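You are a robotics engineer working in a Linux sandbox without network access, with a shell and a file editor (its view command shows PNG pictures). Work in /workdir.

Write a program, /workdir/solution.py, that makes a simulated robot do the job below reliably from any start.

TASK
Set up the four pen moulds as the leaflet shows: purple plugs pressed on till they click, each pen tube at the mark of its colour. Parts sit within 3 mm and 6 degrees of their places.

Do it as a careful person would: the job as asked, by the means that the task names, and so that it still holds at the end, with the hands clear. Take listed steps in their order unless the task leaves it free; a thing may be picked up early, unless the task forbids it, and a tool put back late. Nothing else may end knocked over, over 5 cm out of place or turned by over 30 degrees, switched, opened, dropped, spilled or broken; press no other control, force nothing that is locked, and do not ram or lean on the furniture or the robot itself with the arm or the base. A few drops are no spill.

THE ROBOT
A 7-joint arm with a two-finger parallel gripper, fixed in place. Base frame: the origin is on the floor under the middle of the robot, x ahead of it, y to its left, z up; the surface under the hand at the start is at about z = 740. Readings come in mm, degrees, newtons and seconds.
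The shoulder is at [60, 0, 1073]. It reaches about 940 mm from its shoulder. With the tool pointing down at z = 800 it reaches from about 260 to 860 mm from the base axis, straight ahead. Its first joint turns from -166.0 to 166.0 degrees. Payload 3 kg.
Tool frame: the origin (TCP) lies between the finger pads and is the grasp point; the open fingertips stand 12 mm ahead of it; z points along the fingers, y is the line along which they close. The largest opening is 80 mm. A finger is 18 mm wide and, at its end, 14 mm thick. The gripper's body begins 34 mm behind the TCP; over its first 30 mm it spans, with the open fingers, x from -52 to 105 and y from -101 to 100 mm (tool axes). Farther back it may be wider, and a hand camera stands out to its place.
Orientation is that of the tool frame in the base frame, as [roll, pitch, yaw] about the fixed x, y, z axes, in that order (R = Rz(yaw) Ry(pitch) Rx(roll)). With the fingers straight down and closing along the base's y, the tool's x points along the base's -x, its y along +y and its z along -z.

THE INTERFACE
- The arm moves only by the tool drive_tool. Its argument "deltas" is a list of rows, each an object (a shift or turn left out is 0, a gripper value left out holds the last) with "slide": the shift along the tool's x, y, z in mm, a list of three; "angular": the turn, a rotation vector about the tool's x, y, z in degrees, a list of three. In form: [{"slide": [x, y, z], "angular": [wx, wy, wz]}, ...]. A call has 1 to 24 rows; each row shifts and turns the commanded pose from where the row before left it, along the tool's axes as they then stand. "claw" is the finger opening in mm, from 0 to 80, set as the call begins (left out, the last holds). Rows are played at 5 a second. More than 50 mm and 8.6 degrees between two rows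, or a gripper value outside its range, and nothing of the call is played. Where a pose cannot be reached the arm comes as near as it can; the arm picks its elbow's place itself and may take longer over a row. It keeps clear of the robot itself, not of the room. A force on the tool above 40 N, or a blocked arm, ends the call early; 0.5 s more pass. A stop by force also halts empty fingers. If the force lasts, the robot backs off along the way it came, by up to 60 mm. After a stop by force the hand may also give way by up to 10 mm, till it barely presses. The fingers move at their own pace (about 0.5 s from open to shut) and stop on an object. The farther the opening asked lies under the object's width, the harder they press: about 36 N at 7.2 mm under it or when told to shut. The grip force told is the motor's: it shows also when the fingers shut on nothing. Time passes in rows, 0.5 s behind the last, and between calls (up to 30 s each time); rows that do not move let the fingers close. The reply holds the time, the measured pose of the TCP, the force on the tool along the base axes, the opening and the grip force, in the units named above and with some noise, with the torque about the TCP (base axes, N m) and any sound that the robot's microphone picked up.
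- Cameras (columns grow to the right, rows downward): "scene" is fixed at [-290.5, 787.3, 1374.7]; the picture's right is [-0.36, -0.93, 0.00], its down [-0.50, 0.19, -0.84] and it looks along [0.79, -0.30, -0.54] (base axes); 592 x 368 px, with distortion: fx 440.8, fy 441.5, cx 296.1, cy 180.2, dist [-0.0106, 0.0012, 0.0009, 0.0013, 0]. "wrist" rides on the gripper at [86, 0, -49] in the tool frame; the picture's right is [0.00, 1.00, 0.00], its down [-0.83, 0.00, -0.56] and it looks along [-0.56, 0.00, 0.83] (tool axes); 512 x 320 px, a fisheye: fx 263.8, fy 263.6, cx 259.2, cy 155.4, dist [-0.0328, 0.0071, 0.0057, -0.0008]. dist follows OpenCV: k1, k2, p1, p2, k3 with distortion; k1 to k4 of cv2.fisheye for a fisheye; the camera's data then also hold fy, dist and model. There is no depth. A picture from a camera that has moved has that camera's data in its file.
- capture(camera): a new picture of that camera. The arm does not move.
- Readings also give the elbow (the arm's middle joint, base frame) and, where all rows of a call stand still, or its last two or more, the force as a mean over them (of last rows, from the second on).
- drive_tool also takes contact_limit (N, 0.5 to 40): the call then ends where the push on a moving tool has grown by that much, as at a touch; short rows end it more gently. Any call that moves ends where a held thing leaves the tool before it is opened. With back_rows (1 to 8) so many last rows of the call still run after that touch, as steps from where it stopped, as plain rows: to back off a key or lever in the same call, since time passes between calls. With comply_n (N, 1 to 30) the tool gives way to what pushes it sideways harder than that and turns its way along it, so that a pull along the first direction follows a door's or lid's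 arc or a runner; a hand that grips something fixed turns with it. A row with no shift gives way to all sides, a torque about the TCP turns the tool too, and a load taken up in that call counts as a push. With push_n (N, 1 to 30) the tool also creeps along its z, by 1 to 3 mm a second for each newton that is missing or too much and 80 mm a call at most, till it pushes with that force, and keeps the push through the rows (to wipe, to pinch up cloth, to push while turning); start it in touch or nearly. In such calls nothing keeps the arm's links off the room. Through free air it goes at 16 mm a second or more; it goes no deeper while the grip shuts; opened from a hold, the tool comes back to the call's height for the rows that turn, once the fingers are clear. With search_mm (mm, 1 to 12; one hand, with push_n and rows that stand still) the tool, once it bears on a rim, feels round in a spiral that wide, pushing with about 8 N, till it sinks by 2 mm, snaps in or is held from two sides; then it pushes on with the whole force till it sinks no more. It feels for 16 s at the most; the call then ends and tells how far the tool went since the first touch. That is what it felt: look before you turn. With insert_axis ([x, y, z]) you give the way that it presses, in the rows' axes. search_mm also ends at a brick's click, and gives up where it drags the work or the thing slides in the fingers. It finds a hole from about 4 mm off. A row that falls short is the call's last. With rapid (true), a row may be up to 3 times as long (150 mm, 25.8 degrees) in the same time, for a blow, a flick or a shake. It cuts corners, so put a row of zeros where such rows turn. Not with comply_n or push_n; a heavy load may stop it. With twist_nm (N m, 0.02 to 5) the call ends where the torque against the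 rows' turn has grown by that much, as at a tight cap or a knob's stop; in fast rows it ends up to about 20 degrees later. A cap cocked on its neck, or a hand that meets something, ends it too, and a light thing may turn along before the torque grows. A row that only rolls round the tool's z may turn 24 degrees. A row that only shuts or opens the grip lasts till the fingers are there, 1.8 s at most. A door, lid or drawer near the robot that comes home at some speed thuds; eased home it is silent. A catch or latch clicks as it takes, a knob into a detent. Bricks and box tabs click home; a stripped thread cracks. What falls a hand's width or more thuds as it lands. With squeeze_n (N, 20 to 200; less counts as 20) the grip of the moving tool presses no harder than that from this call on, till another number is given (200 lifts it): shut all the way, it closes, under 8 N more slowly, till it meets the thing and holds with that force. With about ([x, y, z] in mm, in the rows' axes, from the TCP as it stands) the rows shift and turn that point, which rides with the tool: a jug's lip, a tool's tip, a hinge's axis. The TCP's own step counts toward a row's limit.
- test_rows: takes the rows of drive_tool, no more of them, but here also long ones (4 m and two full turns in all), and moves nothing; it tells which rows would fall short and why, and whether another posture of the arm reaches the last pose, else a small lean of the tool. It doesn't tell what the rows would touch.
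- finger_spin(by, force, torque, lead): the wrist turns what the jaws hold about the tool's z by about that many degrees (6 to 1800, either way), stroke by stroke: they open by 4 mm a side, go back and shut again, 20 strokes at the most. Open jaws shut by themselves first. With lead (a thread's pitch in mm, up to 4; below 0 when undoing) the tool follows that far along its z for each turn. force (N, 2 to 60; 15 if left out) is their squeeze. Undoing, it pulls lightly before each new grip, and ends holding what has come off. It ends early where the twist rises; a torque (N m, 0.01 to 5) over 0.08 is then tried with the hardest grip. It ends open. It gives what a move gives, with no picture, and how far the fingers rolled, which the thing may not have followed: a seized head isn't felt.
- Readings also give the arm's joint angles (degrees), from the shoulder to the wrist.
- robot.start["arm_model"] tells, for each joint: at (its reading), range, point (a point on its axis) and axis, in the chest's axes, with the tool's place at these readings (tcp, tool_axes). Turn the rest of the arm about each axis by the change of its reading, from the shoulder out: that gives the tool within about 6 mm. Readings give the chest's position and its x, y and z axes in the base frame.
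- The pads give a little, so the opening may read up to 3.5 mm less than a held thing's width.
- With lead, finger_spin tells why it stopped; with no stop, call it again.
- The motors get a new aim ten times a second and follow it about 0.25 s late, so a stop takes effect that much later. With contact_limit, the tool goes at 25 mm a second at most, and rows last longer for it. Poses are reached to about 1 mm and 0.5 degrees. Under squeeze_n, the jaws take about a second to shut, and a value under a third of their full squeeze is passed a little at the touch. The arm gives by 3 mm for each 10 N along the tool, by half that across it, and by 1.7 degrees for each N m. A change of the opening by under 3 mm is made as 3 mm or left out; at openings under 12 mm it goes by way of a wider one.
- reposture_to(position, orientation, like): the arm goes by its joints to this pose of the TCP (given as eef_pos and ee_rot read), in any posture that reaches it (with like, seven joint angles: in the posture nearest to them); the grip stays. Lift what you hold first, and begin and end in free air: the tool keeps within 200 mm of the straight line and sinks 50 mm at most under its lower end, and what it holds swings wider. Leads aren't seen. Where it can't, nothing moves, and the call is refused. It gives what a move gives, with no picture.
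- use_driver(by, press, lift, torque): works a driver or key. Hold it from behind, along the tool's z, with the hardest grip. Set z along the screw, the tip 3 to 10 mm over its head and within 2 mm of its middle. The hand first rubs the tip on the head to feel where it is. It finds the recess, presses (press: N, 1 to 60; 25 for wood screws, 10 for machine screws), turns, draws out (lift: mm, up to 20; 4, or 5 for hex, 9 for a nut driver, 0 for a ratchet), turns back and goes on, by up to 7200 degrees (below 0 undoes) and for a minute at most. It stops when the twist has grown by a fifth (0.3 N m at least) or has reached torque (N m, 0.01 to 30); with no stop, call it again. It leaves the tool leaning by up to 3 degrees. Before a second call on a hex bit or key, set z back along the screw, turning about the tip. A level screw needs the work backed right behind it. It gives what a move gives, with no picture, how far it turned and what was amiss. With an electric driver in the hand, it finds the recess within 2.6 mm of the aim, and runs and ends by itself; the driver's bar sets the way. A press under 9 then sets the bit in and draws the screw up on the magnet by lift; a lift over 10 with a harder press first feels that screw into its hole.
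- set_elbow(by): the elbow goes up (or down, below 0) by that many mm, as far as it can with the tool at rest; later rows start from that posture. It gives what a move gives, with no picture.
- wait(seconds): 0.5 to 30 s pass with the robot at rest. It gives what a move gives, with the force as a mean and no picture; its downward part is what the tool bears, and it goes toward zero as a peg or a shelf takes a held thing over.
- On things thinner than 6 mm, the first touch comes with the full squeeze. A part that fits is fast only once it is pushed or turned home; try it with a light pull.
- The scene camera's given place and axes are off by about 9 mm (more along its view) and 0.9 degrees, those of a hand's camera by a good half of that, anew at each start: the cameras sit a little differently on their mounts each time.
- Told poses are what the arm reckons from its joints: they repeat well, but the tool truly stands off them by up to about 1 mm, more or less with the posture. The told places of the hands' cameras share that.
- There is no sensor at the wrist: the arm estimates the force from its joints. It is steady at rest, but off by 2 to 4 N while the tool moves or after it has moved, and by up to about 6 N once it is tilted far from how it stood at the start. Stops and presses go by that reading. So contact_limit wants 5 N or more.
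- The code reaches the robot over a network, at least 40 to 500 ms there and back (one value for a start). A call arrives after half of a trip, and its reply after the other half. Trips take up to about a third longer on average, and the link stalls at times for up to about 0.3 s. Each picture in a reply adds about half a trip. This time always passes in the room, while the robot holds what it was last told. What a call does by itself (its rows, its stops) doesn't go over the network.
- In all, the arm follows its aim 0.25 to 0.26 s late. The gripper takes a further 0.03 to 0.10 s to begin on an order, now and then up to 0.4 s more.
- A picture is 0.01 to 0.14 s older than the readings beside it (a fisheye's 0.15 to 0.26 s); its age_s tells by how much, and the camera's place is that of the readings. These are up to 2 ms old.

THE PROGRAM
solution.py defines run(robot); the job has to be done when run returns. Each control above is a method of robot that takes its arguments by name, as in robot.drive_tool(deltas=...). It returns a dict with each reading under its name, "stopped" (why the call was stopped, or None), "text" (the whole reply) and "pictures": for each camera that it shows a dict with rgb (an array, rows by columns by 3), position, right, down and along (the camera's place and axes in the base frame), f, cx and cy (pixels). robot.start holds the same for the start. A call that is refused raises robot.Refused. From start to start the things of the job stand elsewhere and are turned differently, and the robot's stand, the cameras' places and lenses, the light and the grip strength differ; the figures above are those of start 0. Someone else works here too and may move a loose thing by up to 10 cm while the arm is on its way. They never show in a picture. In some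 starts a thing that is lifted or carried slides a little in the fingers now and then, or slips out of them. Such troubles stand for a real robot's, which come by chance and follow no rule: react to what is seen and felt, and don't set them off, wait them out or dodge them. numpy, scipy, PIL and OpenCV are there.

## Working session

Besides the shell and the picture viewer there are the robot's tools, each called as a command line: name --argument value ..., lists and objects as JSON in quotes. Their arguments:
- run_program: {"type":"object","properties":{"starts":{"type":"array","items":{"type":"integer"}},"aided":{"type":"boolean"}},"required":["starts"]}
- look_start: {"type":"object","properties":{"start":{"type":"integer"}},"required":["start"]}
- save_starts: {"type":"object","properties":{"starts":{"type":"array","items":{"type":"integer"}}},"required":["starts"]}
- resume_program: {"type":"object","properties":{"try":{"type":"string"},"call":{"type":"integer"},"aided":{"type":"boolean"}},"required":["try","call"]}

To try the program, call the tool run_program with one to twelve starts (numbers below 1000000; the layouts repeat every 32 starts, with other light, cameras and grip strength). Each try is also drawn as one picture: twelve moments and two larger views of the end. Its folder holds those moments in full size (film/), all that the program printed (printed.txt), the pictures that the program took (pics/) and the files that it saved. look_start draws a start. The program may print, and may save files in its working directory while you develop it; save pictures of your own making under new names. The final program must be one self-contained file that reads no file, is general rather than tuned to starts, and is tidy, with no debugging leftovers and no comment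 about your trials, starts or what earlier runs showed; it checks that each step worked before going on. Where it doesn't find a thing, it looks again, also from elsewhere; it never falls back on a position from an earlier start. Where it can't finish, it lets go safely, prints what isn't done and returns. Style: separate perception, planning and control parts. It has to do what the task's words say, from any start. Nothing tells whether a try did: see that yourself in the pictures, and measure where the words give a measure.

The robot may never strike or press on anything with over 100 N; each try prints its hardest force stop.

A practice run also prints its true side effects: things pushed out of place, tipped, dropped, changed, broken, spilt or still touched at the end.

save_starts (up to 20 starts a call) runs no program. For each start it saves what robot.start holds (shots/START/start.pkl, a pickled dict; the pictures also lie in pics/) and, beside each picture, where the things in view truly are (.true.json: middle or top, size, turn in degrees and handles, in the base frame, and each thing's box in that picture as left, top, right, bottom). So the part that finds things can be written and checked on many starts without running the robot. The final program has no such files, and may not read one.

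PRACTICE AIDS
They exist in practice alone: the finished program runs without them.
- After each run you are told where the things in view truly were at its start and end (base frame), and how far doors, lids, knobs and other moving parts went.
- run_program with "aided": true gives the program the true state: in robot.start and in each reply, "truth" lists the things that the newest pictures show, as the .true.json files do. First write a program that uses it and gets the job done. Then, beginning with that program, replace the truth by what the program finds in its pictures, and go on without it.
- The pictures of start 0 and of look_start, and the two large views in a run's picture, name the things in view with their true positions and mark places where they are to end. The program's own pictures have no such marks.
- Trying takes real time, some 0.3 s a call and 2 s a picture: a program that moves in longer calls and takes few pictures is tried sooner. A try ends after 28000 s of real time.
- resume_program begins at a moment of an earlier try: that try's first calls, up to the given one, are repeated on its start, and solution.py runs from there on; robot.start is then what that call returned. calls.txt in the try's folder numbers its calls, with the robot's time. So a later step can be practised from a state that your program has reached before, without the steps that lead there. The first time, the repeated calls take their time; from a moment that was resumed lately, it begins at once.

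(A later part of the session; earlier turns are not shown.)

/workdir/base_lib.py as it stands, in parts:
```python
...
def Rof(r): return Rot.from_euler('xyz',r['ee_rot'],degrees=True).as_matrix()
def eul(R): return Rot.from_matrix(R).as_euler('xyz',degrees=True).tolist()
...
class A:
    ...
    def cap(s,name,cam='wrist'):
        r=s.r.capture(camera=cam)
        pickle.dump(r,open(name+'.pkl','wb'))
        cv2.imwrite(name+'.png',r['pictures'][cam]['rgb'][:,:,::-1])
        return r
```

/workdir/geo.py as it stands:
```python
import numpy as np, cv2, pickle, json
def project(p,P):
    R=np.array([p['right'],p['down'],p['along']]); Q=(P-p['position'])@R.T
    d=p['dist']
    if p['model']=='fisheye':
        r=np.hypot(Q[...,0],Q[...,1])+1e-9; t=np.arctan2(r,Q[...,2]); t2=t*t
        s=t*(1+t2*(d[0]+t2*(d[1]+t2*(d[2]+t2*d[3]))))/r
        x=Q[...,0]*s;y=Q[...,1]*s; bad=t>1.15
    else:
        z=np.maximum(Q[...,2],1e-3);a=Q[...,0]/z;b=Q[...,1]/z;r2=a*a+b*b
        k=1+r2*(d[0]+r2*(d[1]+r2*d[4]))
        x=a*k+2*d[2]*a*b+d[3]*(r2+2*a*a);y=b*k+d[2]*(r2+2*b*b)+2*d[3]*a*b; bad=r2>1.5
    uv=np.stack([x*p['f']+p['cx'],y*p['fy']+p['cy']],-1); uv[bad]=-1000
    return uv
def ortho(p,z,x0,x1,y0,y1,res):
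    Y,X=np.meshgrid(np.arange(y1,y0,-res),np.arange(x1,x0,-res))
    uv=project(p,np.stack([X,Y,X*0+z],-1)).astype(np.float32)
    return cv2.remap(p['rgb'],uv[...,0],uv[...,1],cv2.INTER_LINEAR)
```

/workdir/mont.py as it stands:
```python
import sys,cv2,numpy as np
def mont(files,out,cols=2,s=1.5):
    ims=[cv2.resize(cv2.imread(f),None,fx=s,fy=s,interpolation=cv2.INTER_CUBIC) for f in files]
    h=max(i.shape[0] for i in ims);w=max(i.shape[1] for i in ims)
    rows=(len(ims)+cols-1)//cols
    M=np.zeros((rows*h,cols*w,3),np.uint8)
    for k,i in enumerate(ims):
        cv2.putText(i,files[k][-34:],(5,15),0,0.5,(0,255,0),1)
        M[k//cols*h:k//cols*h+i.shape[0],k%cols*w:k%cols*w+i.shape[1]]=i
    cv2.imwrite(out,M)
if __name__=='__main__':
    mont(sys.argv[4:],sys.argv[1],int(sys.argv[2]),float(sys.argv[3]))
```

```bash
cd /workdir; grep -v '^go' runs/005*/printed.txt | cut -c1-200; cd runs/005*; python3 ../../mont.py ../../v/a.png 4 0.95 b[0-7].png [ptsc][0-3].png g*.png
```

```text
[ 5.133e+02 -6.000e-01  9.991e+02] [ 5.630e-01  4.000e-04 -8.265e-01] [4.e-04 1.e+00 8.e-04] 0.228
[ 5.132e+02 -8.000e-01  9.989e+02] [ 5.637e-01  1.000e-04 -8.260e-01] [3.e-04 1.e+00 3.e-04] 0.227
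[ 5.132e+02 -8.000e-01  9.988e+02] [ 0.5638  0.     -0.826 ] [4.e-04 1.e+00 2.e-04] 0.216
[ 5.132e+02 -8.000e-01  9.988e+02] [ 0.5638  0.     -0.826 ] [4.e-04 1.e+00 3.e-04] 0.216
[ 5.132e+02 -8.000e-01  9.989e+02] [ 0.5638  0.     -0.8259] [3.e-04 1.e+00 3.e-04] 0.215
t 2.5852136611938477
[599.6, -0.5, 950.3] [180.0, 0.0, -180.0] [0.5, -2.1, -0.5] [14.2, 8.0, -14.4, 128.0, 2.9, 44.2, -2.1] 4.9
[599.6, -0.5, 950.3] [180.0, 0.0, -180.0] [0.5, -2.0, -0.6] [14.2, 8.0, -14.4, 128.0, 2.9, 44.2, -2.1] 6.1
[599.6, -0.5, 950.3] [180.0, 0.0, -180.0] [0.5, -2.0, -0.5] [14.2, 8.0, -14.4, 128.0, 2.9, 44.2, -2.1] 7.3
[599.6, -0.5, 950.3] [180.0, 0.0, -180.0] [0.5, -2.0, -0.5] [14.2, 8.0, -14.4, 128.0, 2.9, 44.2, -2.1] 8.5
[599.6, -0.5, 950.3] [180.0, 0.0, -180.0] [0.5, -2.0, -0.5] [14.2, 8.0, -14.4, 128.0, 2.9, 44.2, -2.1] 9.7
t 3.6716253757476807
[0, 0, 0] [599.6, -0.5, 950.3] [180.0, 0.0, -180.0] [0.4, -2.0, -0.5] 10.6
[0, 0, 0] [599.6, -0.5, 950.3] [180.0, 0.0, -180.0] [0.5, -2.1, -0.5] 11.5
[0.3, 0, 0] [599.6, -0.5, 950.3] [180.0, 0.0, -180.0] [0.4, -2.0, -0.6] 12.4
[0.3, 0, 0] [599.6, -0.5, 950.3] [180.0, 0.0, -180.0] [0.5, -2.0, -0.6] 13.3
[0.3, 0, 0] [599.6, -0.5, 950.3] [180.0, 0.0, -180.0] [0.5, -2.1, -0.5] 14.2
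[0.3, 0, 0] [598.5, -0.5, 950.1] [180.0, 0.0, -180.0] [0.3, -1.3, -1.0] 15.1
[-0.3, 0, 0] [598.4, -0.6, 950.0] [180.0, 0.0, -180.0] [0.3, -1.3, -1.0] 16.0
[-0.3, 0, 0] [598.5, -0.6, 950.0] [180.0, 0.0, -180.0] [0.3, -1.3, -1.0] 16.9
[-0.3, 0, 0] [599.3, 0.1, 950.2] [180.0, 0.0, -180.0] [0.1, -1.2, -0.7] 17.8
[0, 0.3, 0] [599.3, 0.0, 950.2] [180.0, 0.0, -180.0] [0.1, -1.2, -0.8] 18.7
[0, 0.3, 0] [599.3, 0.0, 950.2] [180.0, 0.0, -180.0] [0.1, -1.2, -0.7] 19.6
[0, 0.3, 0] [599.3, 0.0, 950.2] [180.0, 0.0, -180.0] [0.1, -1.1, -0.8] 20.5
[0, -0.5, 0] [599.3, 0.0, 950.2] [180.0, 0.0, -180.0] [0.1, -1.1, -0.8] 21.4
[0, -0.5, 0] [599.3, 0.0, 950.2] [180.0, 0.0, -180.0] [0.1, -1.2, -0.8] 22.3
[0, 0, 0.5] [599.3, 0.0, 950.2] [180.0, 0.0, -180.0] [0.2, -1.2, -0.8] 23.2
[0, 0, 0.5] [599.4, 0.1, 949.1] [180.0, 0.0, -180.0] [0.3, -1.2, -0.4] 24.1
[0, 0, -1] [599.4, -0.1, 950.1] [180.0, 0.0, -180.0] [0.2, -1.0, -0.7] 25.0
[2, 0, 0] [597.0, -0.2, 950.0] [180.0, 0.0, -180.0] [0.2, -1.4, -1.2] 25.9
[-2, 0, 0] [599.7, -0.6, 950.5] [180.0, 0.0, -180.0] [-0.2, -1.2, -1.1] 26.8
[0, 2, 0] [599.2, 1.8, 950.5] [180.0, 0.0, -180.0] [-0.1, -0.8, -0.7] 27.7
[0, -2, 0] [599.5, -0.7, 950.3] [180.0, 0.0, -180.0] [0.8, -0.4, -0.5] 28.6
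[0, 0, 10] [599.5, -0.8, 939.9] [180.0, 0.0, -180.0] [0.0, 0.5, 0.4] 29.5
[0, 0, -10] [599.5, -0.7, 950.3] [180.0, 0.1, -180.0] [0.6, 0.3, 0.5] 30.4
t 7.912967920303345
t 15.94294786453247
{'name': 'foot plug', 'centre': [597.0, 295.0, 769.0], 'size': [34.0, 34.0, 34.0], 'yaw': -70.0, 'tilt': 0, 'foot_top_z': [752.0, 786.0]}
{'name': 'pen tube', 'centre': [683.0, 324.0, 782.0], 'size': [16.0, 16.0, 60.0], 'yaw': -88.0, 'tilt': 0, 'foot_top_z': [752.0, 812.0]}
{'name': 'top stopper', 'centre': [683.0, -2.0, 764.0], 'size': [15.0, 15.0, 25.0], 'yaw': -78.0, 'tilt': 0, 'foot_top_z': [752.0, 777.0]}
{'name': 'clear sleeve', 'centre': [617.0, -205.0, 792.0], 'size': [30.0, 30.0, 80.0], 'yaw': -26.0, 'tilt': 0, 'foot_top_z': [752.0, 832.0]}
```

View /workdir/v/a.png

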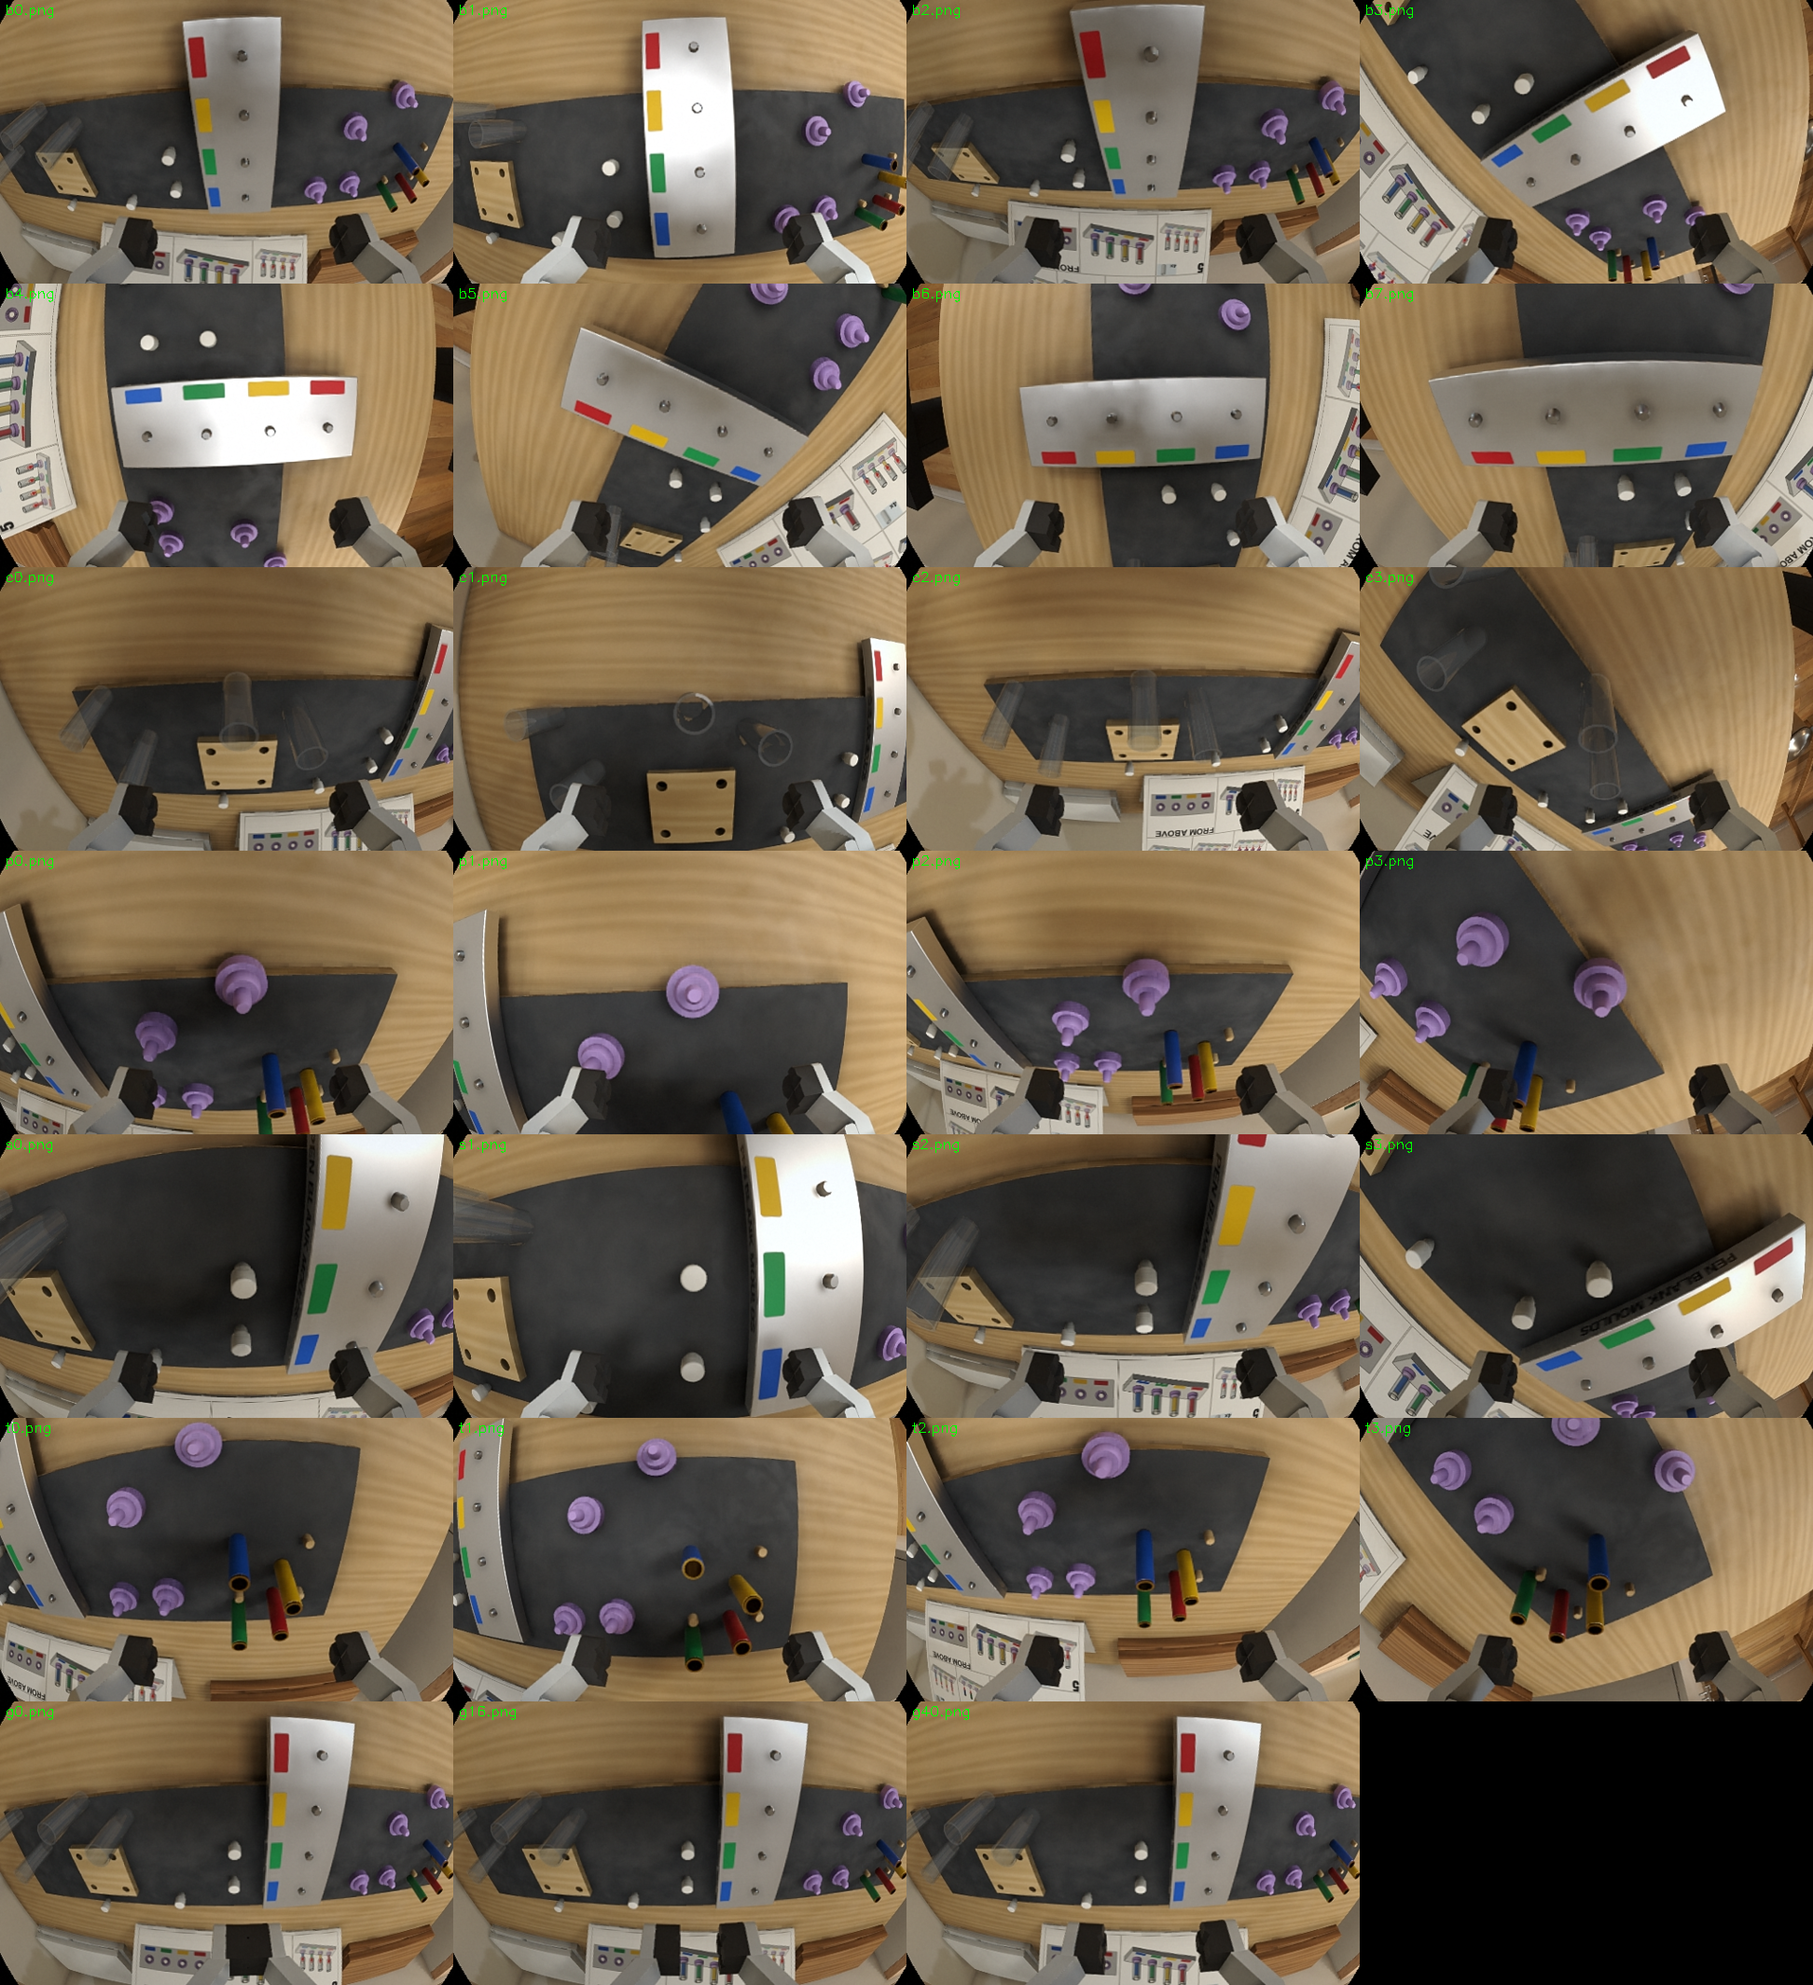

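```bash
cd /workdir
cd runs/005*; python3 - <<'E'
import cv2,numpy as np
def c(f,x,y,w,s,g=1.3): 
    a=cv2.imread(f+'.png')[y-w:y+w,x-w:x+w]; return np.clip(cv2.resize(a,(480,480),interpolation=cv2.INTER_CUBIC).astype(float)*g,0,255).astype('uint8')
r1=[c('p2',270,155,45,6),c('p1',270,160,45,6),c('s2',270,165,30,6),c('s0',275,165,30,6)]
r2=[c('t2',285,165,55,6,2),c('t1',270,165,30,6,2),c('s0',450,75,25,6),c('s2',440,100,25,6)]
r3=[c('c0',300,165,70,6,2),c('c1',310,180,70,6,2),c('c2',270,165,60,6,2),c('g16',259,255,64,6,2)]
cv2.imwrite('../../v/a.png',np.vstack([np.hstack(r) for r in (r1,r2,r3)]))
E
```

```text
(no output)
```

View /workdir/v/a.png

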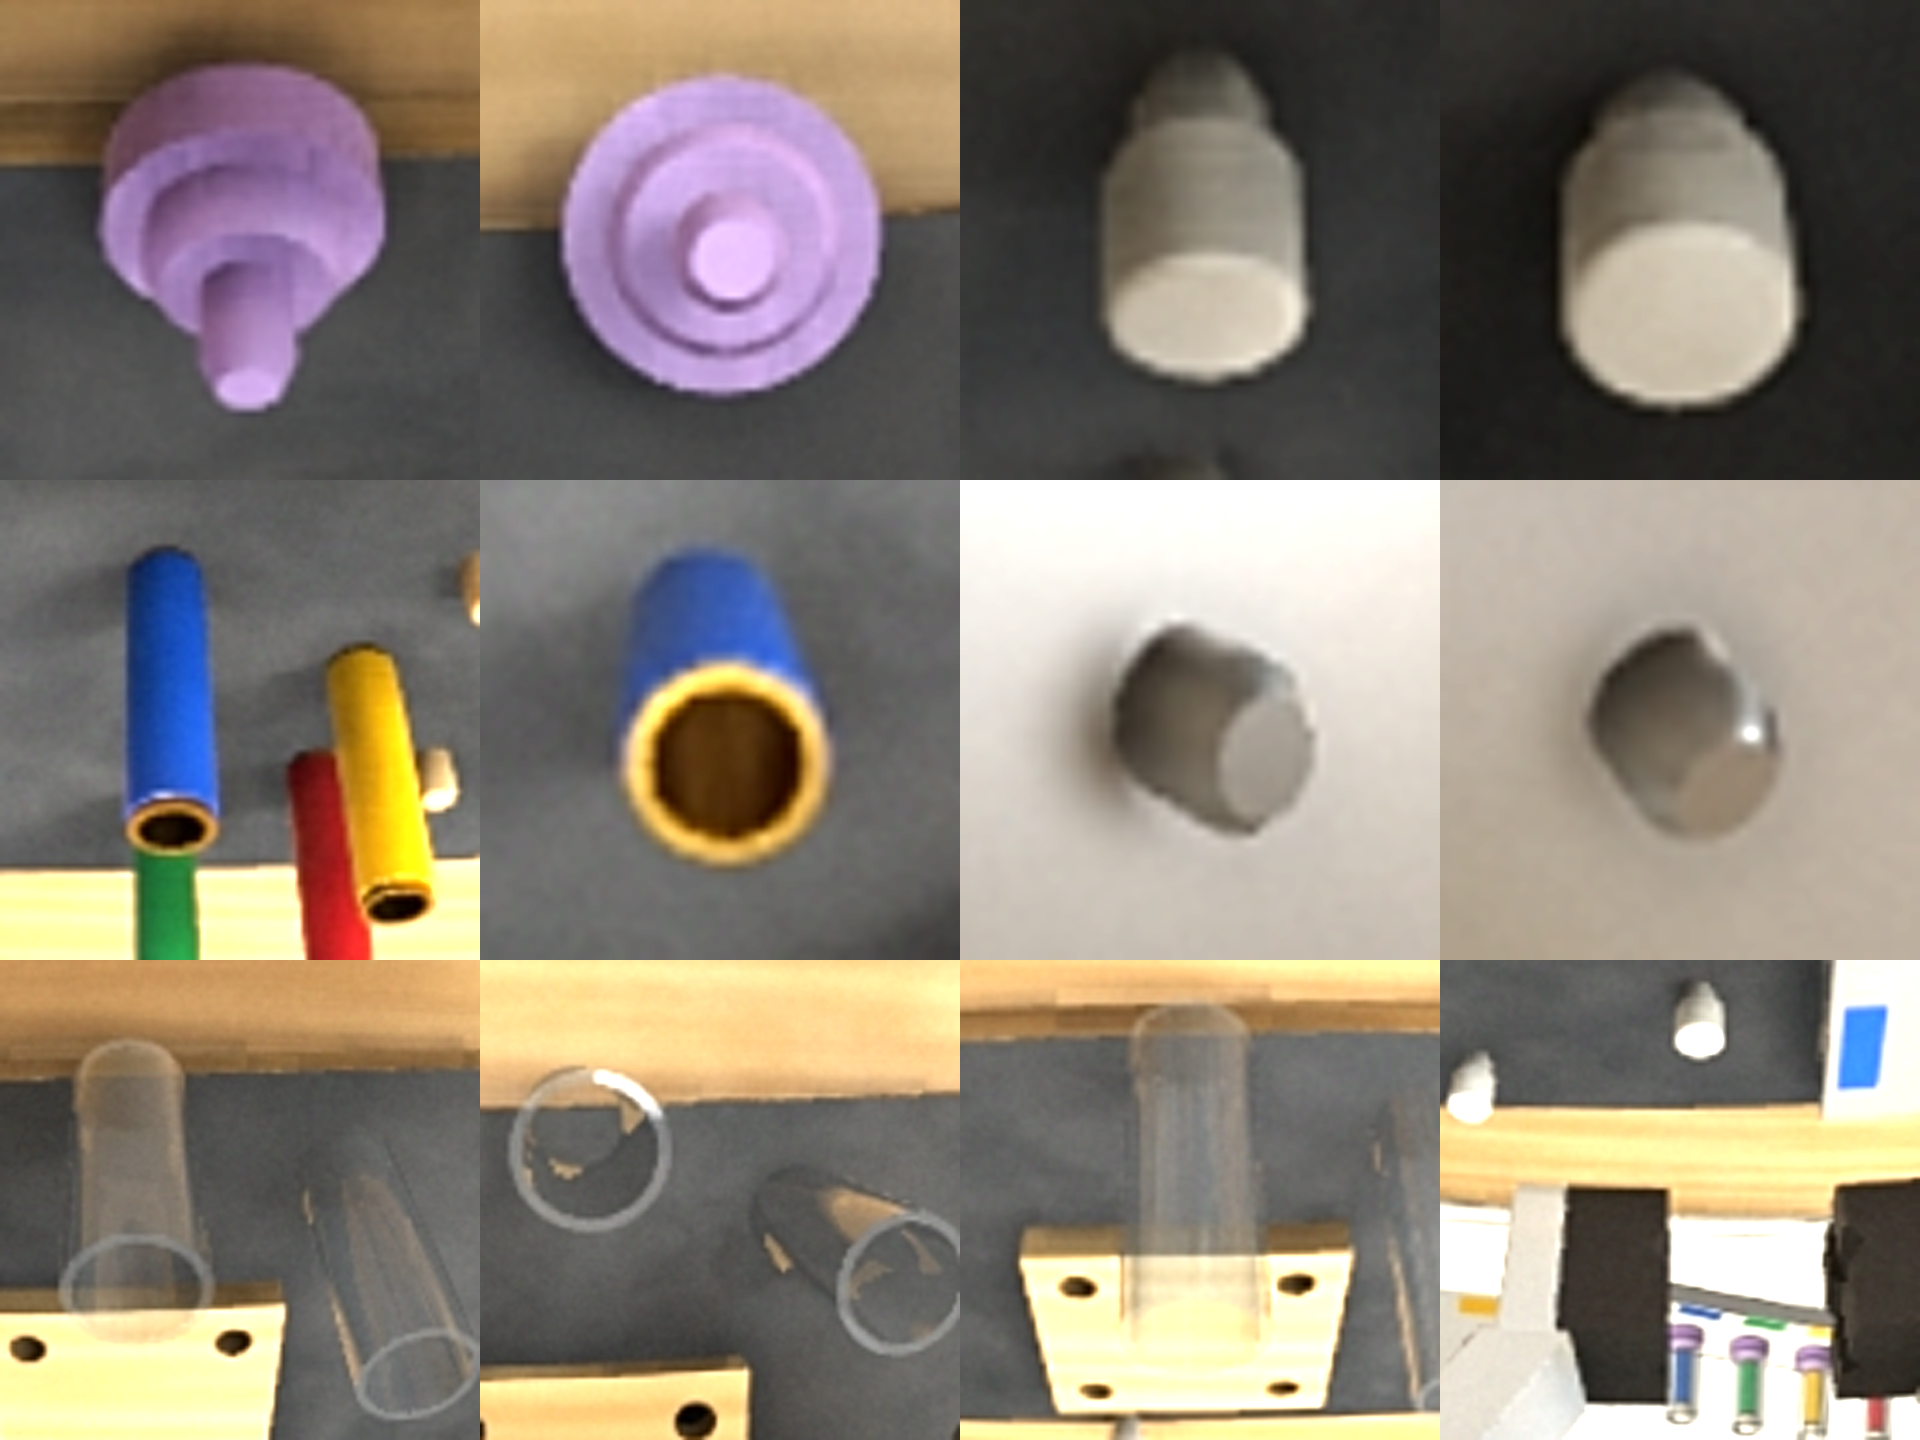

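```bash
cd /workdir; cat base_lib.py > solution.py; cat >> solution.py <<'E'
def run(robot):
    a=A(robot)
    p=robot.start['pictures']['scene']
    c=p['position']+p['along']*560
    print(c)
    al=p['along']; 
    az=np.degrees(np.arctan2(al[1],al[0])); el=np.degrees(np.arcsin(-al[2]))
    # tool z along picture-down, seen side-on and front-on
    for k,spin in enumerate([0,90,-90]):
        R=np.array([-al,p['right']*1.0,p['down']]).T
        if np.linalg.det(R)<0: R[:,1]*=-1
        R=R@Rot.from_euler('z',spin,degrees=True).as_matrix()
        try:
            r=robot.reposture_to(position=(c+p['down']*110).tolist(),orientation=eul(R)); a.last=r
            print(r['text'])
            r=robot.drive_tool(deltas=[{'slide':[0,0,0]}]*3,claw=30); a.last=r
            q=a.cap(f'h{k}','scene'); pickle.dump(r,open(f'r{k}.pkl','wb'))
        except robot.Refused as e: print('refused',e)
    print('\n'*5+' '*2000)
E
```

```text
(no output)
```

run_program --starts '[9]'

```text
start 9: the program ran to its end; ended at 13 s after 9 calls; force stops 0; side effects: none; picture: runs/006_start9/film.png
truly, at the start (base frame, mm): pen mould base middle [568.0, -176.0, 766.0], turned -11.0 degrees; pen tube middle [620.0, 125.0, 782.0], turned 14.0 degrees; top stopper middle [456.0, -307.0, 764.0], turned -89.0 degrees; clear sleeve middle [544.0, -486.0, 792.0], turned -77.0 degrees; pen tube middle [486.0, 146.0, 782.0], turned -66.0 degrees; top stopper middle [661.0, -478.0, 752.0], turned 141.0 degrees; clear sleeve middle [492.0, -529.0, 792.0], turned 158.0 degrees; pen tube middle [612.0, 88.0, 782.0], turned -118.0 degrees; top stopper middle [648.0, -273.0, 764.0], turned -78.0 degrees; clear sleeve middle [627.0, -525.0, 792.0], turned 99.0 degrees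; pen tube middle [559.0, 78.0, 782.0], turned -55.0 degrees; top stopper middle [508.0, -372.0, 764.0], turned -66.0 degrees; clear sleeve middle [494.0, -464.0, 792.0], turned -99.0 degrees; foot plug middle [453.0, 12.0, 769.0], turned 96.0 degrees; foot plug middle [510.0, -41.0, 769.0], turned -21.0 degrees; foot plug middle [602.0, 46.0, 769.0], turned 0.0 degrees
truly, at the end (base frame, mm): pen mould base middle [568.0, -176.0, 766.0], turned -11.0 degrees; pen tube middle [620.0, 125.0, 782.0], turned 14.0 degrees; top stopper middle [456.0, -307.0, 764.0], turned -89.0 degrees; clear sleeve middle [544.0, -486.0, 792.0], turned -77.0 degrees; pen tube middle [486.0, 146.0, 782.0], turned -66.0 degrees; clear sleeve middle [492.0, -529.0, 792.0], turned 158.0 degrees; pen tube middle [612.0, 88.0, 782.0], turned -118.0 degrees; top stopper middle [648.0, -273.0, 764.0], turned -78.0 degrees; pen tube middle [559.0, 78.0, 782.0], turned -55.0 degrees; clear sleeve middle [494.0, -464.0, 792.0], turned -99.0 degrees; foot plug middle [453.0, 12.0, 769.0], turned 96.0 degrees; foot plug middle [510.0, -41.0, 769.0], turned -21.0 degrees; foot plug middle [602.0, 46.0, 769.0], turned 0.0 degrees; foot plug middle [603.0, -40.0, 769.0], turned 163.0 degrees; black work board middle [551.0, -201.0, 752.0], turned -90.0 degrees
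 99.0]
elbow: [31.0, 213.9, 1317.9]
chest position: [-0.2, -0.1, 1073.2]
chest axes: [[1.0, 0.0, 0.0], [0.0, 1.0, 0.0], [0.0, 0.0, 1.0]]
time_s: 11.7
eef_pos: [301.9, 52.1, 984.0]
ee_rot: [139.7, -0.2, -145.6]
wrist_force: [2.5, 1.7, -1.4]
ft_torque: [-0.1, 0.29, 0.47]
finger_gap: 30.0
grasp_force: 0.0
joint angles: [-14.5, -30.7, 5.6, 162.7, 30.4, 80.8, -58.8]
elbow: [-26.0, 30.1, 1387.1]
chest position: [-0.1, -0.1, 1073.2]
chest axes: [[1.0, 0.0, 0.0], [0.0, 1.0, 0.0], [0.0, 0.0, 1.0]]
```

```bash
cd /workdir; python3 - <<'E'
from geo import *
from base_lib import *
ims=[]
for k in range(3):
    p=pickle.load(open(f'runs/006_start9/h{k}.pkl','rb'))['pictures']['scene']; r=pickle.load(open(f'runs/006_start9/r{k}.pkl','rb'))
    R=Rof(r);t=np.array(r['eef_pos'])
    A,Z=np.meshgrid(np.arange(-150,150,.5),np.arange(-290,30,.5))
    ax=1 if k==0 else 0
    P=t+A[...,None]*R[:,ax]+Z[...,None]*R[:,2]
    uv=project(p,P).astype(np.float32); im=cv2.remap(p['rgb'],uv[...,0],uv[...,1],cv2.INTER_CUBIC)[:,:,::-1].copy()
    for a in range(-140,150,20): cv2.line(im,((a+150)*2,0),((a+150)*2,640),(0,255,0) if a else (0,0,255),1) if a%40==0 else 0; cv2.putText(im,str(a),((a+150)*2-10,635),0,.35,(0,0,255),1)
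    for z in range(-280,30,40): cv2.line(im,(0,(z+290)*2),(600,(z+290)*2),(0,255,0) if z else (0,0,255),1); cv2.putText(im,str(z),(0,(z+290)*2),0,.4,(0,0,255),1)
    ims.append(im)
cv2.imwrite('v/a.png',np.hstack(ims))
E
```

```text
(no output)
```

View /workdir/v/a.png

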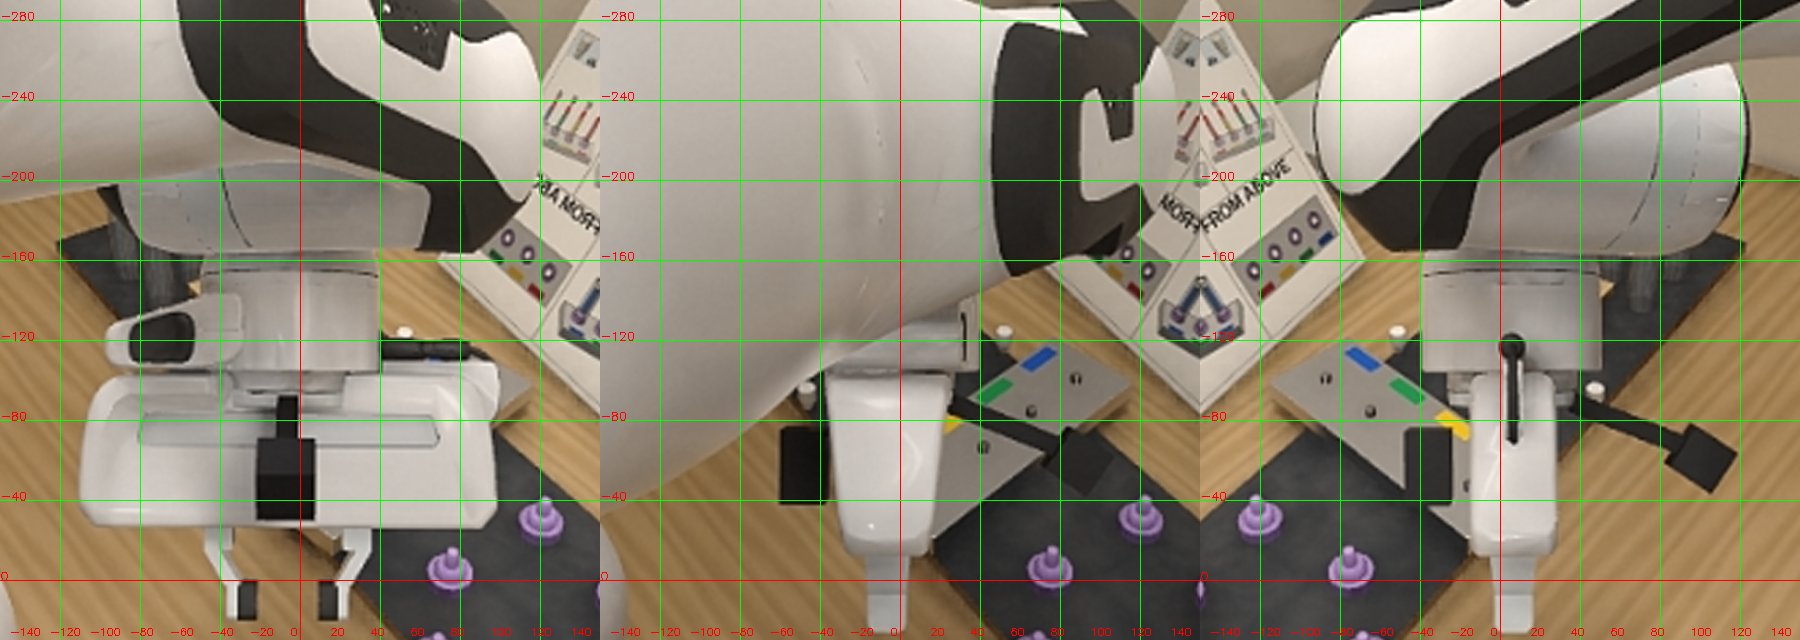

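```bash
cd /workdir; mkdir -p src
cat > src/a_geometry.py <<'E'
"""Assemble four pen moulds: plugs, tubes, stoppers and sleeves, in the leaflet's order.

Lengths are in mm, in the robot's base frame. The file has five parts: geometry, perception, planning,
control and the job itself.
"""
import itertools
from dataclasses import dataclass, field

import cv2
import numpy as np
from scipy import ndimage
from scipy.spatial.transform import Rotation

# ======================================================================================================
# Geometry
# ======================================================================================================

UP = np.array([0.0, 0.0, 1.0])


def unit(v):
    v = np.asarray(v, float)
    return v / (np.linalg.norm(v, axis=-1, keepdims=True) + 1e-12)


def turn(rotvec_deg):
    return Rotation.from_rotvec(np.radians(rotvec_deg)).as_matrix()


def rotvec_of(matrix):
    return np.degrees(Rotation.from_matrix(matrix).as_rotvec())


def angle_between(a, b):
    return float(np.degrees(np.arccos(np.clip(unit(a) @ unit(b), -1, 1))))


def frame_along(axis):
    """A rotation whose z is `axis`: the shortest turn from upright."""
    x, y, z = unit(axis)
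    if z < -0.9999:
        return np.diag([1.0, -1.0, -1.0])
    k = 1 / (1 + z)
    return np.array([[1 - k * x * x, -k * x * y, x], [-k * x * y, 1 - k * y * y, y], [-x, -y, z]])


def hand_axes(heading, lean=0.0):
    """Tool axes with the fingers down, the camera looking toward `heading`, the fingers leaning that way."""
    return turn([0, 0, heading]) @ turn([0, -lean, 0]) @ np.diag([-1.0, 1.0, -1.0])


@dataclass
class Pose:
    p: np.ndarray
    R: np.ndarray

    def to_world(self, local):
        return np.asarray(local) @ self.R.T + self.p

    def to_local(self, world):
        return (np.asarray(world) - self.p) @ self.R

    def shifted(self, delta):
        return Pose(self.p + delta, self.R)

    def nudged(self, x):
        """Shifted by x[:3] and turned by x[3:6] (degrees), both in its own axes."""
        return Pose(self.p + self.R @ x[:3], self.R @ turn(x[3:6]))

    def toward(self, other, share):
        return Pose(self.p + share * (other.p - self.p), self.R @ turn(share * rotvec_of(self.R.T @ other.R)))

    def inverse(self):
        return Pose(-self.p @ self.R, self.R.T)

    def __matmul__(self, other):
        return Pose(self.to_world(other.p), self.R @ other.R)

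    @property
    def axis(self):
        return self.R[:, 2]

    @property
    def heading(self):
        return float(np.degrees(np.arctan2(self.R[1, 0], self.R[0, 0])))


def box_corners(low, high):
    return np.array(list(itertools.product(*zip(low, high))), float)
E
cat > src/b_view.py <<'E'


# ======================================================================================================
# Perception: cameras and edge fitting
# ======================================================================================================

class View:
    """One picture with its camera. `mount` is the shared correction of the camera's told place."""

    def __init__(self, picture, mount=None, tool=None, gap=None):
        axes = np.array([picture["right"], picture["down"], picture["along"]], float).T
        self.told = Pose(np.array(picture["position"], float), Rotation.from_matrix(axes).as_matrix())
        self.mount = np.zeros(6) if mount is None else mount
        self.tool = tool
        self.focal = np.array([picture["f"], picture.get("fy", picture["f"])], float)
        self.middle = np.array([picture["cx"], picture["cy"]], float)
        self.dist = list(picture.get("dist", [])) + [0.0] * 5
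        self.fisheye = picture.get("model") == "fisheye"
        self.rgb = cv2.GaussianBlur(np.asarray(picture["rgb"], np.float32), (0, 0), 0.6)
        self.camera = self.told.nudged(self.mount)
        self.clear = self._clear_pixels(gap)
        self.cache = {}

    def remount(self):
        self.camera = self.told.nudged(self.mount)

    def project(self, points, camera=None):
        q = (camera or self.camera).to_local(points)
        d = self.dist
        if self.fisheye:
            r = np.hypot(q[..., 0], q[..., 1]) + 1e-9
            t = np.minimum(np.arctan2(r, q[..., 2]), 1.5)
            t2 = t * t
            xy = q[..., :2] * (t * (1 + t2 * (d[0] + t2 * (d[1] + t2 * (d[2] + t2 * d[3])))) / r)[..., None]
        else:
            a, b = (np.clip(q[..., i] / np.maximum(q[..., 2], 1e-3), -1.5, 1.5) for i in (0, 1))
            r2 = a * a + b * b
            k = 1 + r2 * (d[0] + r2 * (d[1] + r2 * d[4]))
            xy = np.stack([a * k + 2 * d[2] * a * b + d[3] * (r2 + 2 * a * a),
                           b * k + 2 * d[3] * a * b + d[2] * (r2 + 2 * b * b)], -1)
        return xy * self.focal + self.middle

    def sample(self, image, pixels):
        """Bilinear values of `image` at pixels of any array shape; zero outside."""
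        flat = np.asarray(pixels, np.float32).reshape(-1, 2)
        count = len(flat)
        width = 1024 if count > 1024 else max(count, 1)
        padded = np.zeros((max(-(-count // width), 1) * width, 2), np.float32)
        padded[:count] = flat
        values = cv2.remap(image, padded.reshape(-1, width, 2), None, cv2.INTER_LINEAR)
        return values.reshape((-1,) + image.shape[2:])[:count].reshape(pixels.shape[:-1] + image.shape[2:])

    def sees(self, points):
        return self.sample(self.clear, self.project(points)) > 0.99

    def scale_at(self, point):
        """Pixels per mm at a point."""
        return self.focal[0] / np.linalg.norm(point - self.camera.p)

    def _clear_pixels(self, gap):
        """1 where the picture shows the room: not its rim, not the fingers."""
        height, width = self.rgb.shape[:2]
        clear = np.zeros((height, width), np.float32)
        clear[3:-3, 3:-3] = 1
        if self.fisheye:
            rows, cols = np.mgrid[:height, :width]
            clear[np.hypot(cols - self.middle[0], rows - self.middle[1]) > 1.03 * self.focal[0]] = 0
        if gap is not None:
            spare = 1.5 if self.mount.any() else 6.0
            for side, (inner, outer, back, front) in itertools.product((-1, 1), ((0, 14, -12, 12), (5, 27, -40, -8))):
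                corners = box_corners((-10 - spare, gap / 2 + inner - spare, back),
                                      (10 + spare, gap / 2 + outer + spare, front + spare)) * (1, side, 1)
                hull = cv2.convexHull(self.project(self.tool.to_world(corners)).astype(np.int32))
                cv2.fillConvexPoly(clear, hull, 0)
        return clear


OPPONENT = np.array([[0.58, 0.58, 0.58], [1.0, -1.0, 0.0], [0.58, 0.58, -1.16]], np.float32).T


def find_edges(view, pixels, normals, reach, smooth=0):
    """The offset along each normal to the strongest colour step nearby, and that step's contrast."""
    steps = np.arange(-reach - 2, reach + 2.01, 0.5)
    strips = view.sample(view.rgb, pixels[:, None] + steps[:, None] * normals[:, None])
    if smooth:
        strips = ndimage.uniform_filter1d(strips, smooth, axis=0, mode="nearest")
    slope = np.linalg.norm(ndimage.gaussian_filter1d(strips @ OPPONENT, 1.2, axis=1, order=1), axis=2) * 2
    peak = np.zeros_like(slope)
    crest = (slope[:, 4:-4] >= slope[:, 3:-5]) & (slope[:, 4:-4] > slope[:, 5:-3])
    peak[:, 4:-4] = slope[:, 4:-4] * crest
    best = (np.sqrt(peak) * np.exp(-0.5 * (steps / (0.8 * reach)) ** 2)).argmax(1).clip(1, len(steps) - 2)
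    rows = np.arange(len(pixels))
    a, b, c = slope[rows, best - 1], slope[rows, best], slope[rows, best + 1]
    offset = steps[best] + 0.25 * np.clip((a - c) / (a - 2 * b + c - 1e-6), -2, 2)
    return offset, peak[rows, best] / (strips.mean((1, 2)) + 25)


@dataclass
class Fit:
    x: np.ndarray
    support: float
    count: int
    spread: np.ndarray


def fit_edges(contour, views, sigmas, reaches, camera_of=None, contrast=0.03, smooth=0):
    """Find the parameters that lay a model's contour on the pictures' edges.

    contour(x, view, full) gives points, tangents and, if `full`, which of them can be seen. `sigmas` is
    the prior on x around zero, `reaches` the search distances in pixels, coarse to fine.
    """
    sigmas = np.asarray(sigmas, float)
    x, free = np.zeros(len(sigmas)), np.flatnonzero(sigmas > 0)
    camera_of = camera_of or (lambda x, view: view.camera)
    fit = Fit(x, 0.0, 0, sigmas)
    for reach in reaches:
        slopes, offsets, weights = [], [], []
        for view in views:
            points, tangents, seen = contour(x, view, True)
            camera = camera_of(x, view)
            pixels = view.project(points, camera)
            seen = seen & (view.sample(view.clear, pixels) > 0.99)
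            if seen.sum() < 5:
                continue
            pixels = pixels[seen]
            along = unit(view.project(points[seen] + 0.2 * tangents[seen], camera) - pixels)
            normals = along[:, ::-1] * (1, -1)
            offset, strength = find_edges(view, pixels, normals, reach, smooth)
            moved = [x + 0.02 * np.eye(len(x))[i] for i in free]
            slopes.append(np.stack([((view.project(contour(y, view, False)[0][seen], camera_of(y, view)) - pixels)
                                     * normals).sum(1) / 0.02 for y in moved], 1))
            offsets.append(offset)
            weights.append(strength ** 2 / (strength ** 2 + contrast ** 2))
        if not slopes:
            return fit
        slopes, offsets, weights = np.vstack(slopes), np.concatenate(offsets), np.concatenate(weights)
        step, scale = np.zeros(len(free)), max(0.35 * reach, 0.5)
        for _ in range(8):
            robust = weights / (1 + ((offsets - slopes @ step) / scale) ** 2) ** 2
            normal = slopes.T @ (slopes * robust[:, None]) + np.diag(sigmas[free] ** -2)
            step = np.linalg.solve(normal, slopes.T @ (robust * offsets) - x[free] / sigmas[free] ** 2)
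        x, spread = x.copy(), np.zeros(len(x))
        x[free] += step
        spread[free] = np.sqrt(np.diag(np.linalg.inv(normal)))
        close = np.abs(offsets - slopes @ step) < 0.9
        fit = Fit(x, float((weights * close).mean()), len(offsets), spread)
    return fit
E
cat > dev.py <<'E'
import pickle,glob,json,sys,time,os
_src=''.join(open(f).read() for f in sorted(glob.glob('/workdir/src/*.py')))
open('/tmp/_all.py','w').write(_src)
exec(compile(_src,'/tmp/_all.py','exec'))
np.set_printoptions(precision=2,suppress=True,linewidth=170)
def show(view,pts,col=(0,255,0),im=None,s=2,g=1.0):
    if im is None: im=cv2.resize(np.clip(view.rgb[:,:,::-1]*g,0,255).astype('uint8'),None,fx=s,fy=s,interpolation=cv2.INTER_CUBIC)
    for u in view.project(pts):
        if abs(u).max()<2000: cv2.circle(im,tuple(int(v) for v in np.round(((u+.5)*s-.5)*16)),10,col,-1,cv2.LINE_AA,4)
    return im
def grid(ims,cols,out='/workdir/v/a.png'):
    h=max(i.shape[0] for i in ims);w=max(i.shape[1] for i in ims)
    M=np.zeros(((len(ims)+cols-1)//cols*h,cols*w,3),np.uint8)
    for k,i in enumerate(ims): M[k//cols*h:k//cols*h+i.shape[0],k%cols*w:k%cols*w+i.shape[1]]=i
    cv2.imwrite(out,M)
def crop(im,view,p,half,s=2,size=300):
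    u=(view.project(np.array(p))+.5)*s; r=int(half*view.scale_at(np.array(p))*s)
    return cv2.resize(cv2.getRectSubPix(im,(2*r,2*r),(float(u[0]),float(u[1]))),(size,size),interpolation=cv2.INTER_CUBIC)
E
cat > t1.py <<'E'
from dev import *
mount=np.zeros(6)
D='runs/005_start25/'
def L(n): return View(pickle.load(open(D+n+'.pkl','rb'))['pictures']['wrist'],mount)
V=[L(f'b{k}') for k in range(9)]
B=Pose(np.array([655,80,774.]),turn([0,0,3]))
def rect(cx,cy,a,b,step):
    P=[];T=[]
    for s in(-1,1):
        t=np.linspace(-.85,.85,step[0]);P.append(np.c_[cx+a*t,cy+s*b+0*t,0*t]);T.append(np.tile([1,0,0],(len(t),1)))
        t=np.linspace(-.7,.7,step[1]);P.append(np.c_[cx+s*a+0*t,cy+b*t,0*t]);T.append(np.tile([0,1,0],(len(t),1)))
    return np.vstack(P),np.vstack(T)
def contour(x,view,full):
    b=B.nudged(x[:6]); L=[rect(c*(1+x[15]/90),-33+x[12],18+x[13],7+x[14],(10,5)) for c in(-90,-30,30,90)]+[rect(0,0,130+x[16],45+x[17],(24,10))]
    P=np.vstack([l[0] for l in L]);T=np.vstack([l[1] for l in L])
    return b.to_world(P),T@b.R.T,np.ones(len(P),bool)
f=fit_edges(contour,V,[5,5,3,2,2,3, 5,5,5,1,1,1, 3,3,3,1,1,1],[12,10,8,6,4,3,2,2,2],camera_of=lambda x,v:v.told.nudged(x[6:12]))
print(f)
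mount[:]=f.x[6:12]
for v in V:v.remount()
print(B.nudged(f.x[:6]))
np.save('v/m25.npy',f.x)
x0=f.x.copy()
for v in V:
    g=fit_edges(lambda x,v,full:contour(x0+np.r_[x,np.zeros(12)],v,full),[v],[3,3,0,0,0,3],[2,2]); print(g.x,g.support)
grid([show(v,contour(f.x,v,1)[0]) for v in V[:4]],2)
E
time python3 t1.py
```

```text
Fit(x=array([ 0.7 , -0.32, -5.  , -0.06, -0.57, -1.02, -4.81, -1.28,  8.48,  0.73, -0.63,  0.45, -2.49,  1.78,  1.98,  3.03, -0.89, -0.52]), support=0.8854289054870605, count=1659, spread=array([0.09, 0.06, 0.28, 0.17, 0.07, 0.16, 0.27, 0.35, 0.72, 0.08, 0.07, 0.16, 0.14, 0.1 , 0.05, 0.31, 0.43, 0.16]))
Pose(p=array([655.72,  79.72, 769.  ]), R=array([[ 1.  , -0.03, -0.01],
       [ 0.03,  1.  ,  0.  ],
       [ 0.01, -0.  ,  1.  ]]))
[-0.18  0.33  0.    0.    0.    0.14] 0.9740246534347534
[ 1.04 -0.24  0.    0.    0.    0.13] 0.7421183586120605
[ 2.26 -0.11  0.    0.    0.    0.08] 0.8931835889816284
[ 0.06  0.08  0.    0.    0.   -0.22] 0.9137021899223328
[ 0.16 -0.11  0.    0.    0.    0.05] 0.9322530031204224
[ 0.01 -0.14  0.    0.    0.    0.08] 0.9654291272163391
[ 0.09 -0.17  0.    0.    0.   -0.14] 0.9748778939247131
[-0.34  0.23  0.    0.    0.    0.08] 0.9472682476043701
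[ 1.04  0.13  0.    0.    0.   -0.12] 0.9559680223464966
real	0m1.061s
user	0m1.111s
sys	0m0.099s
```

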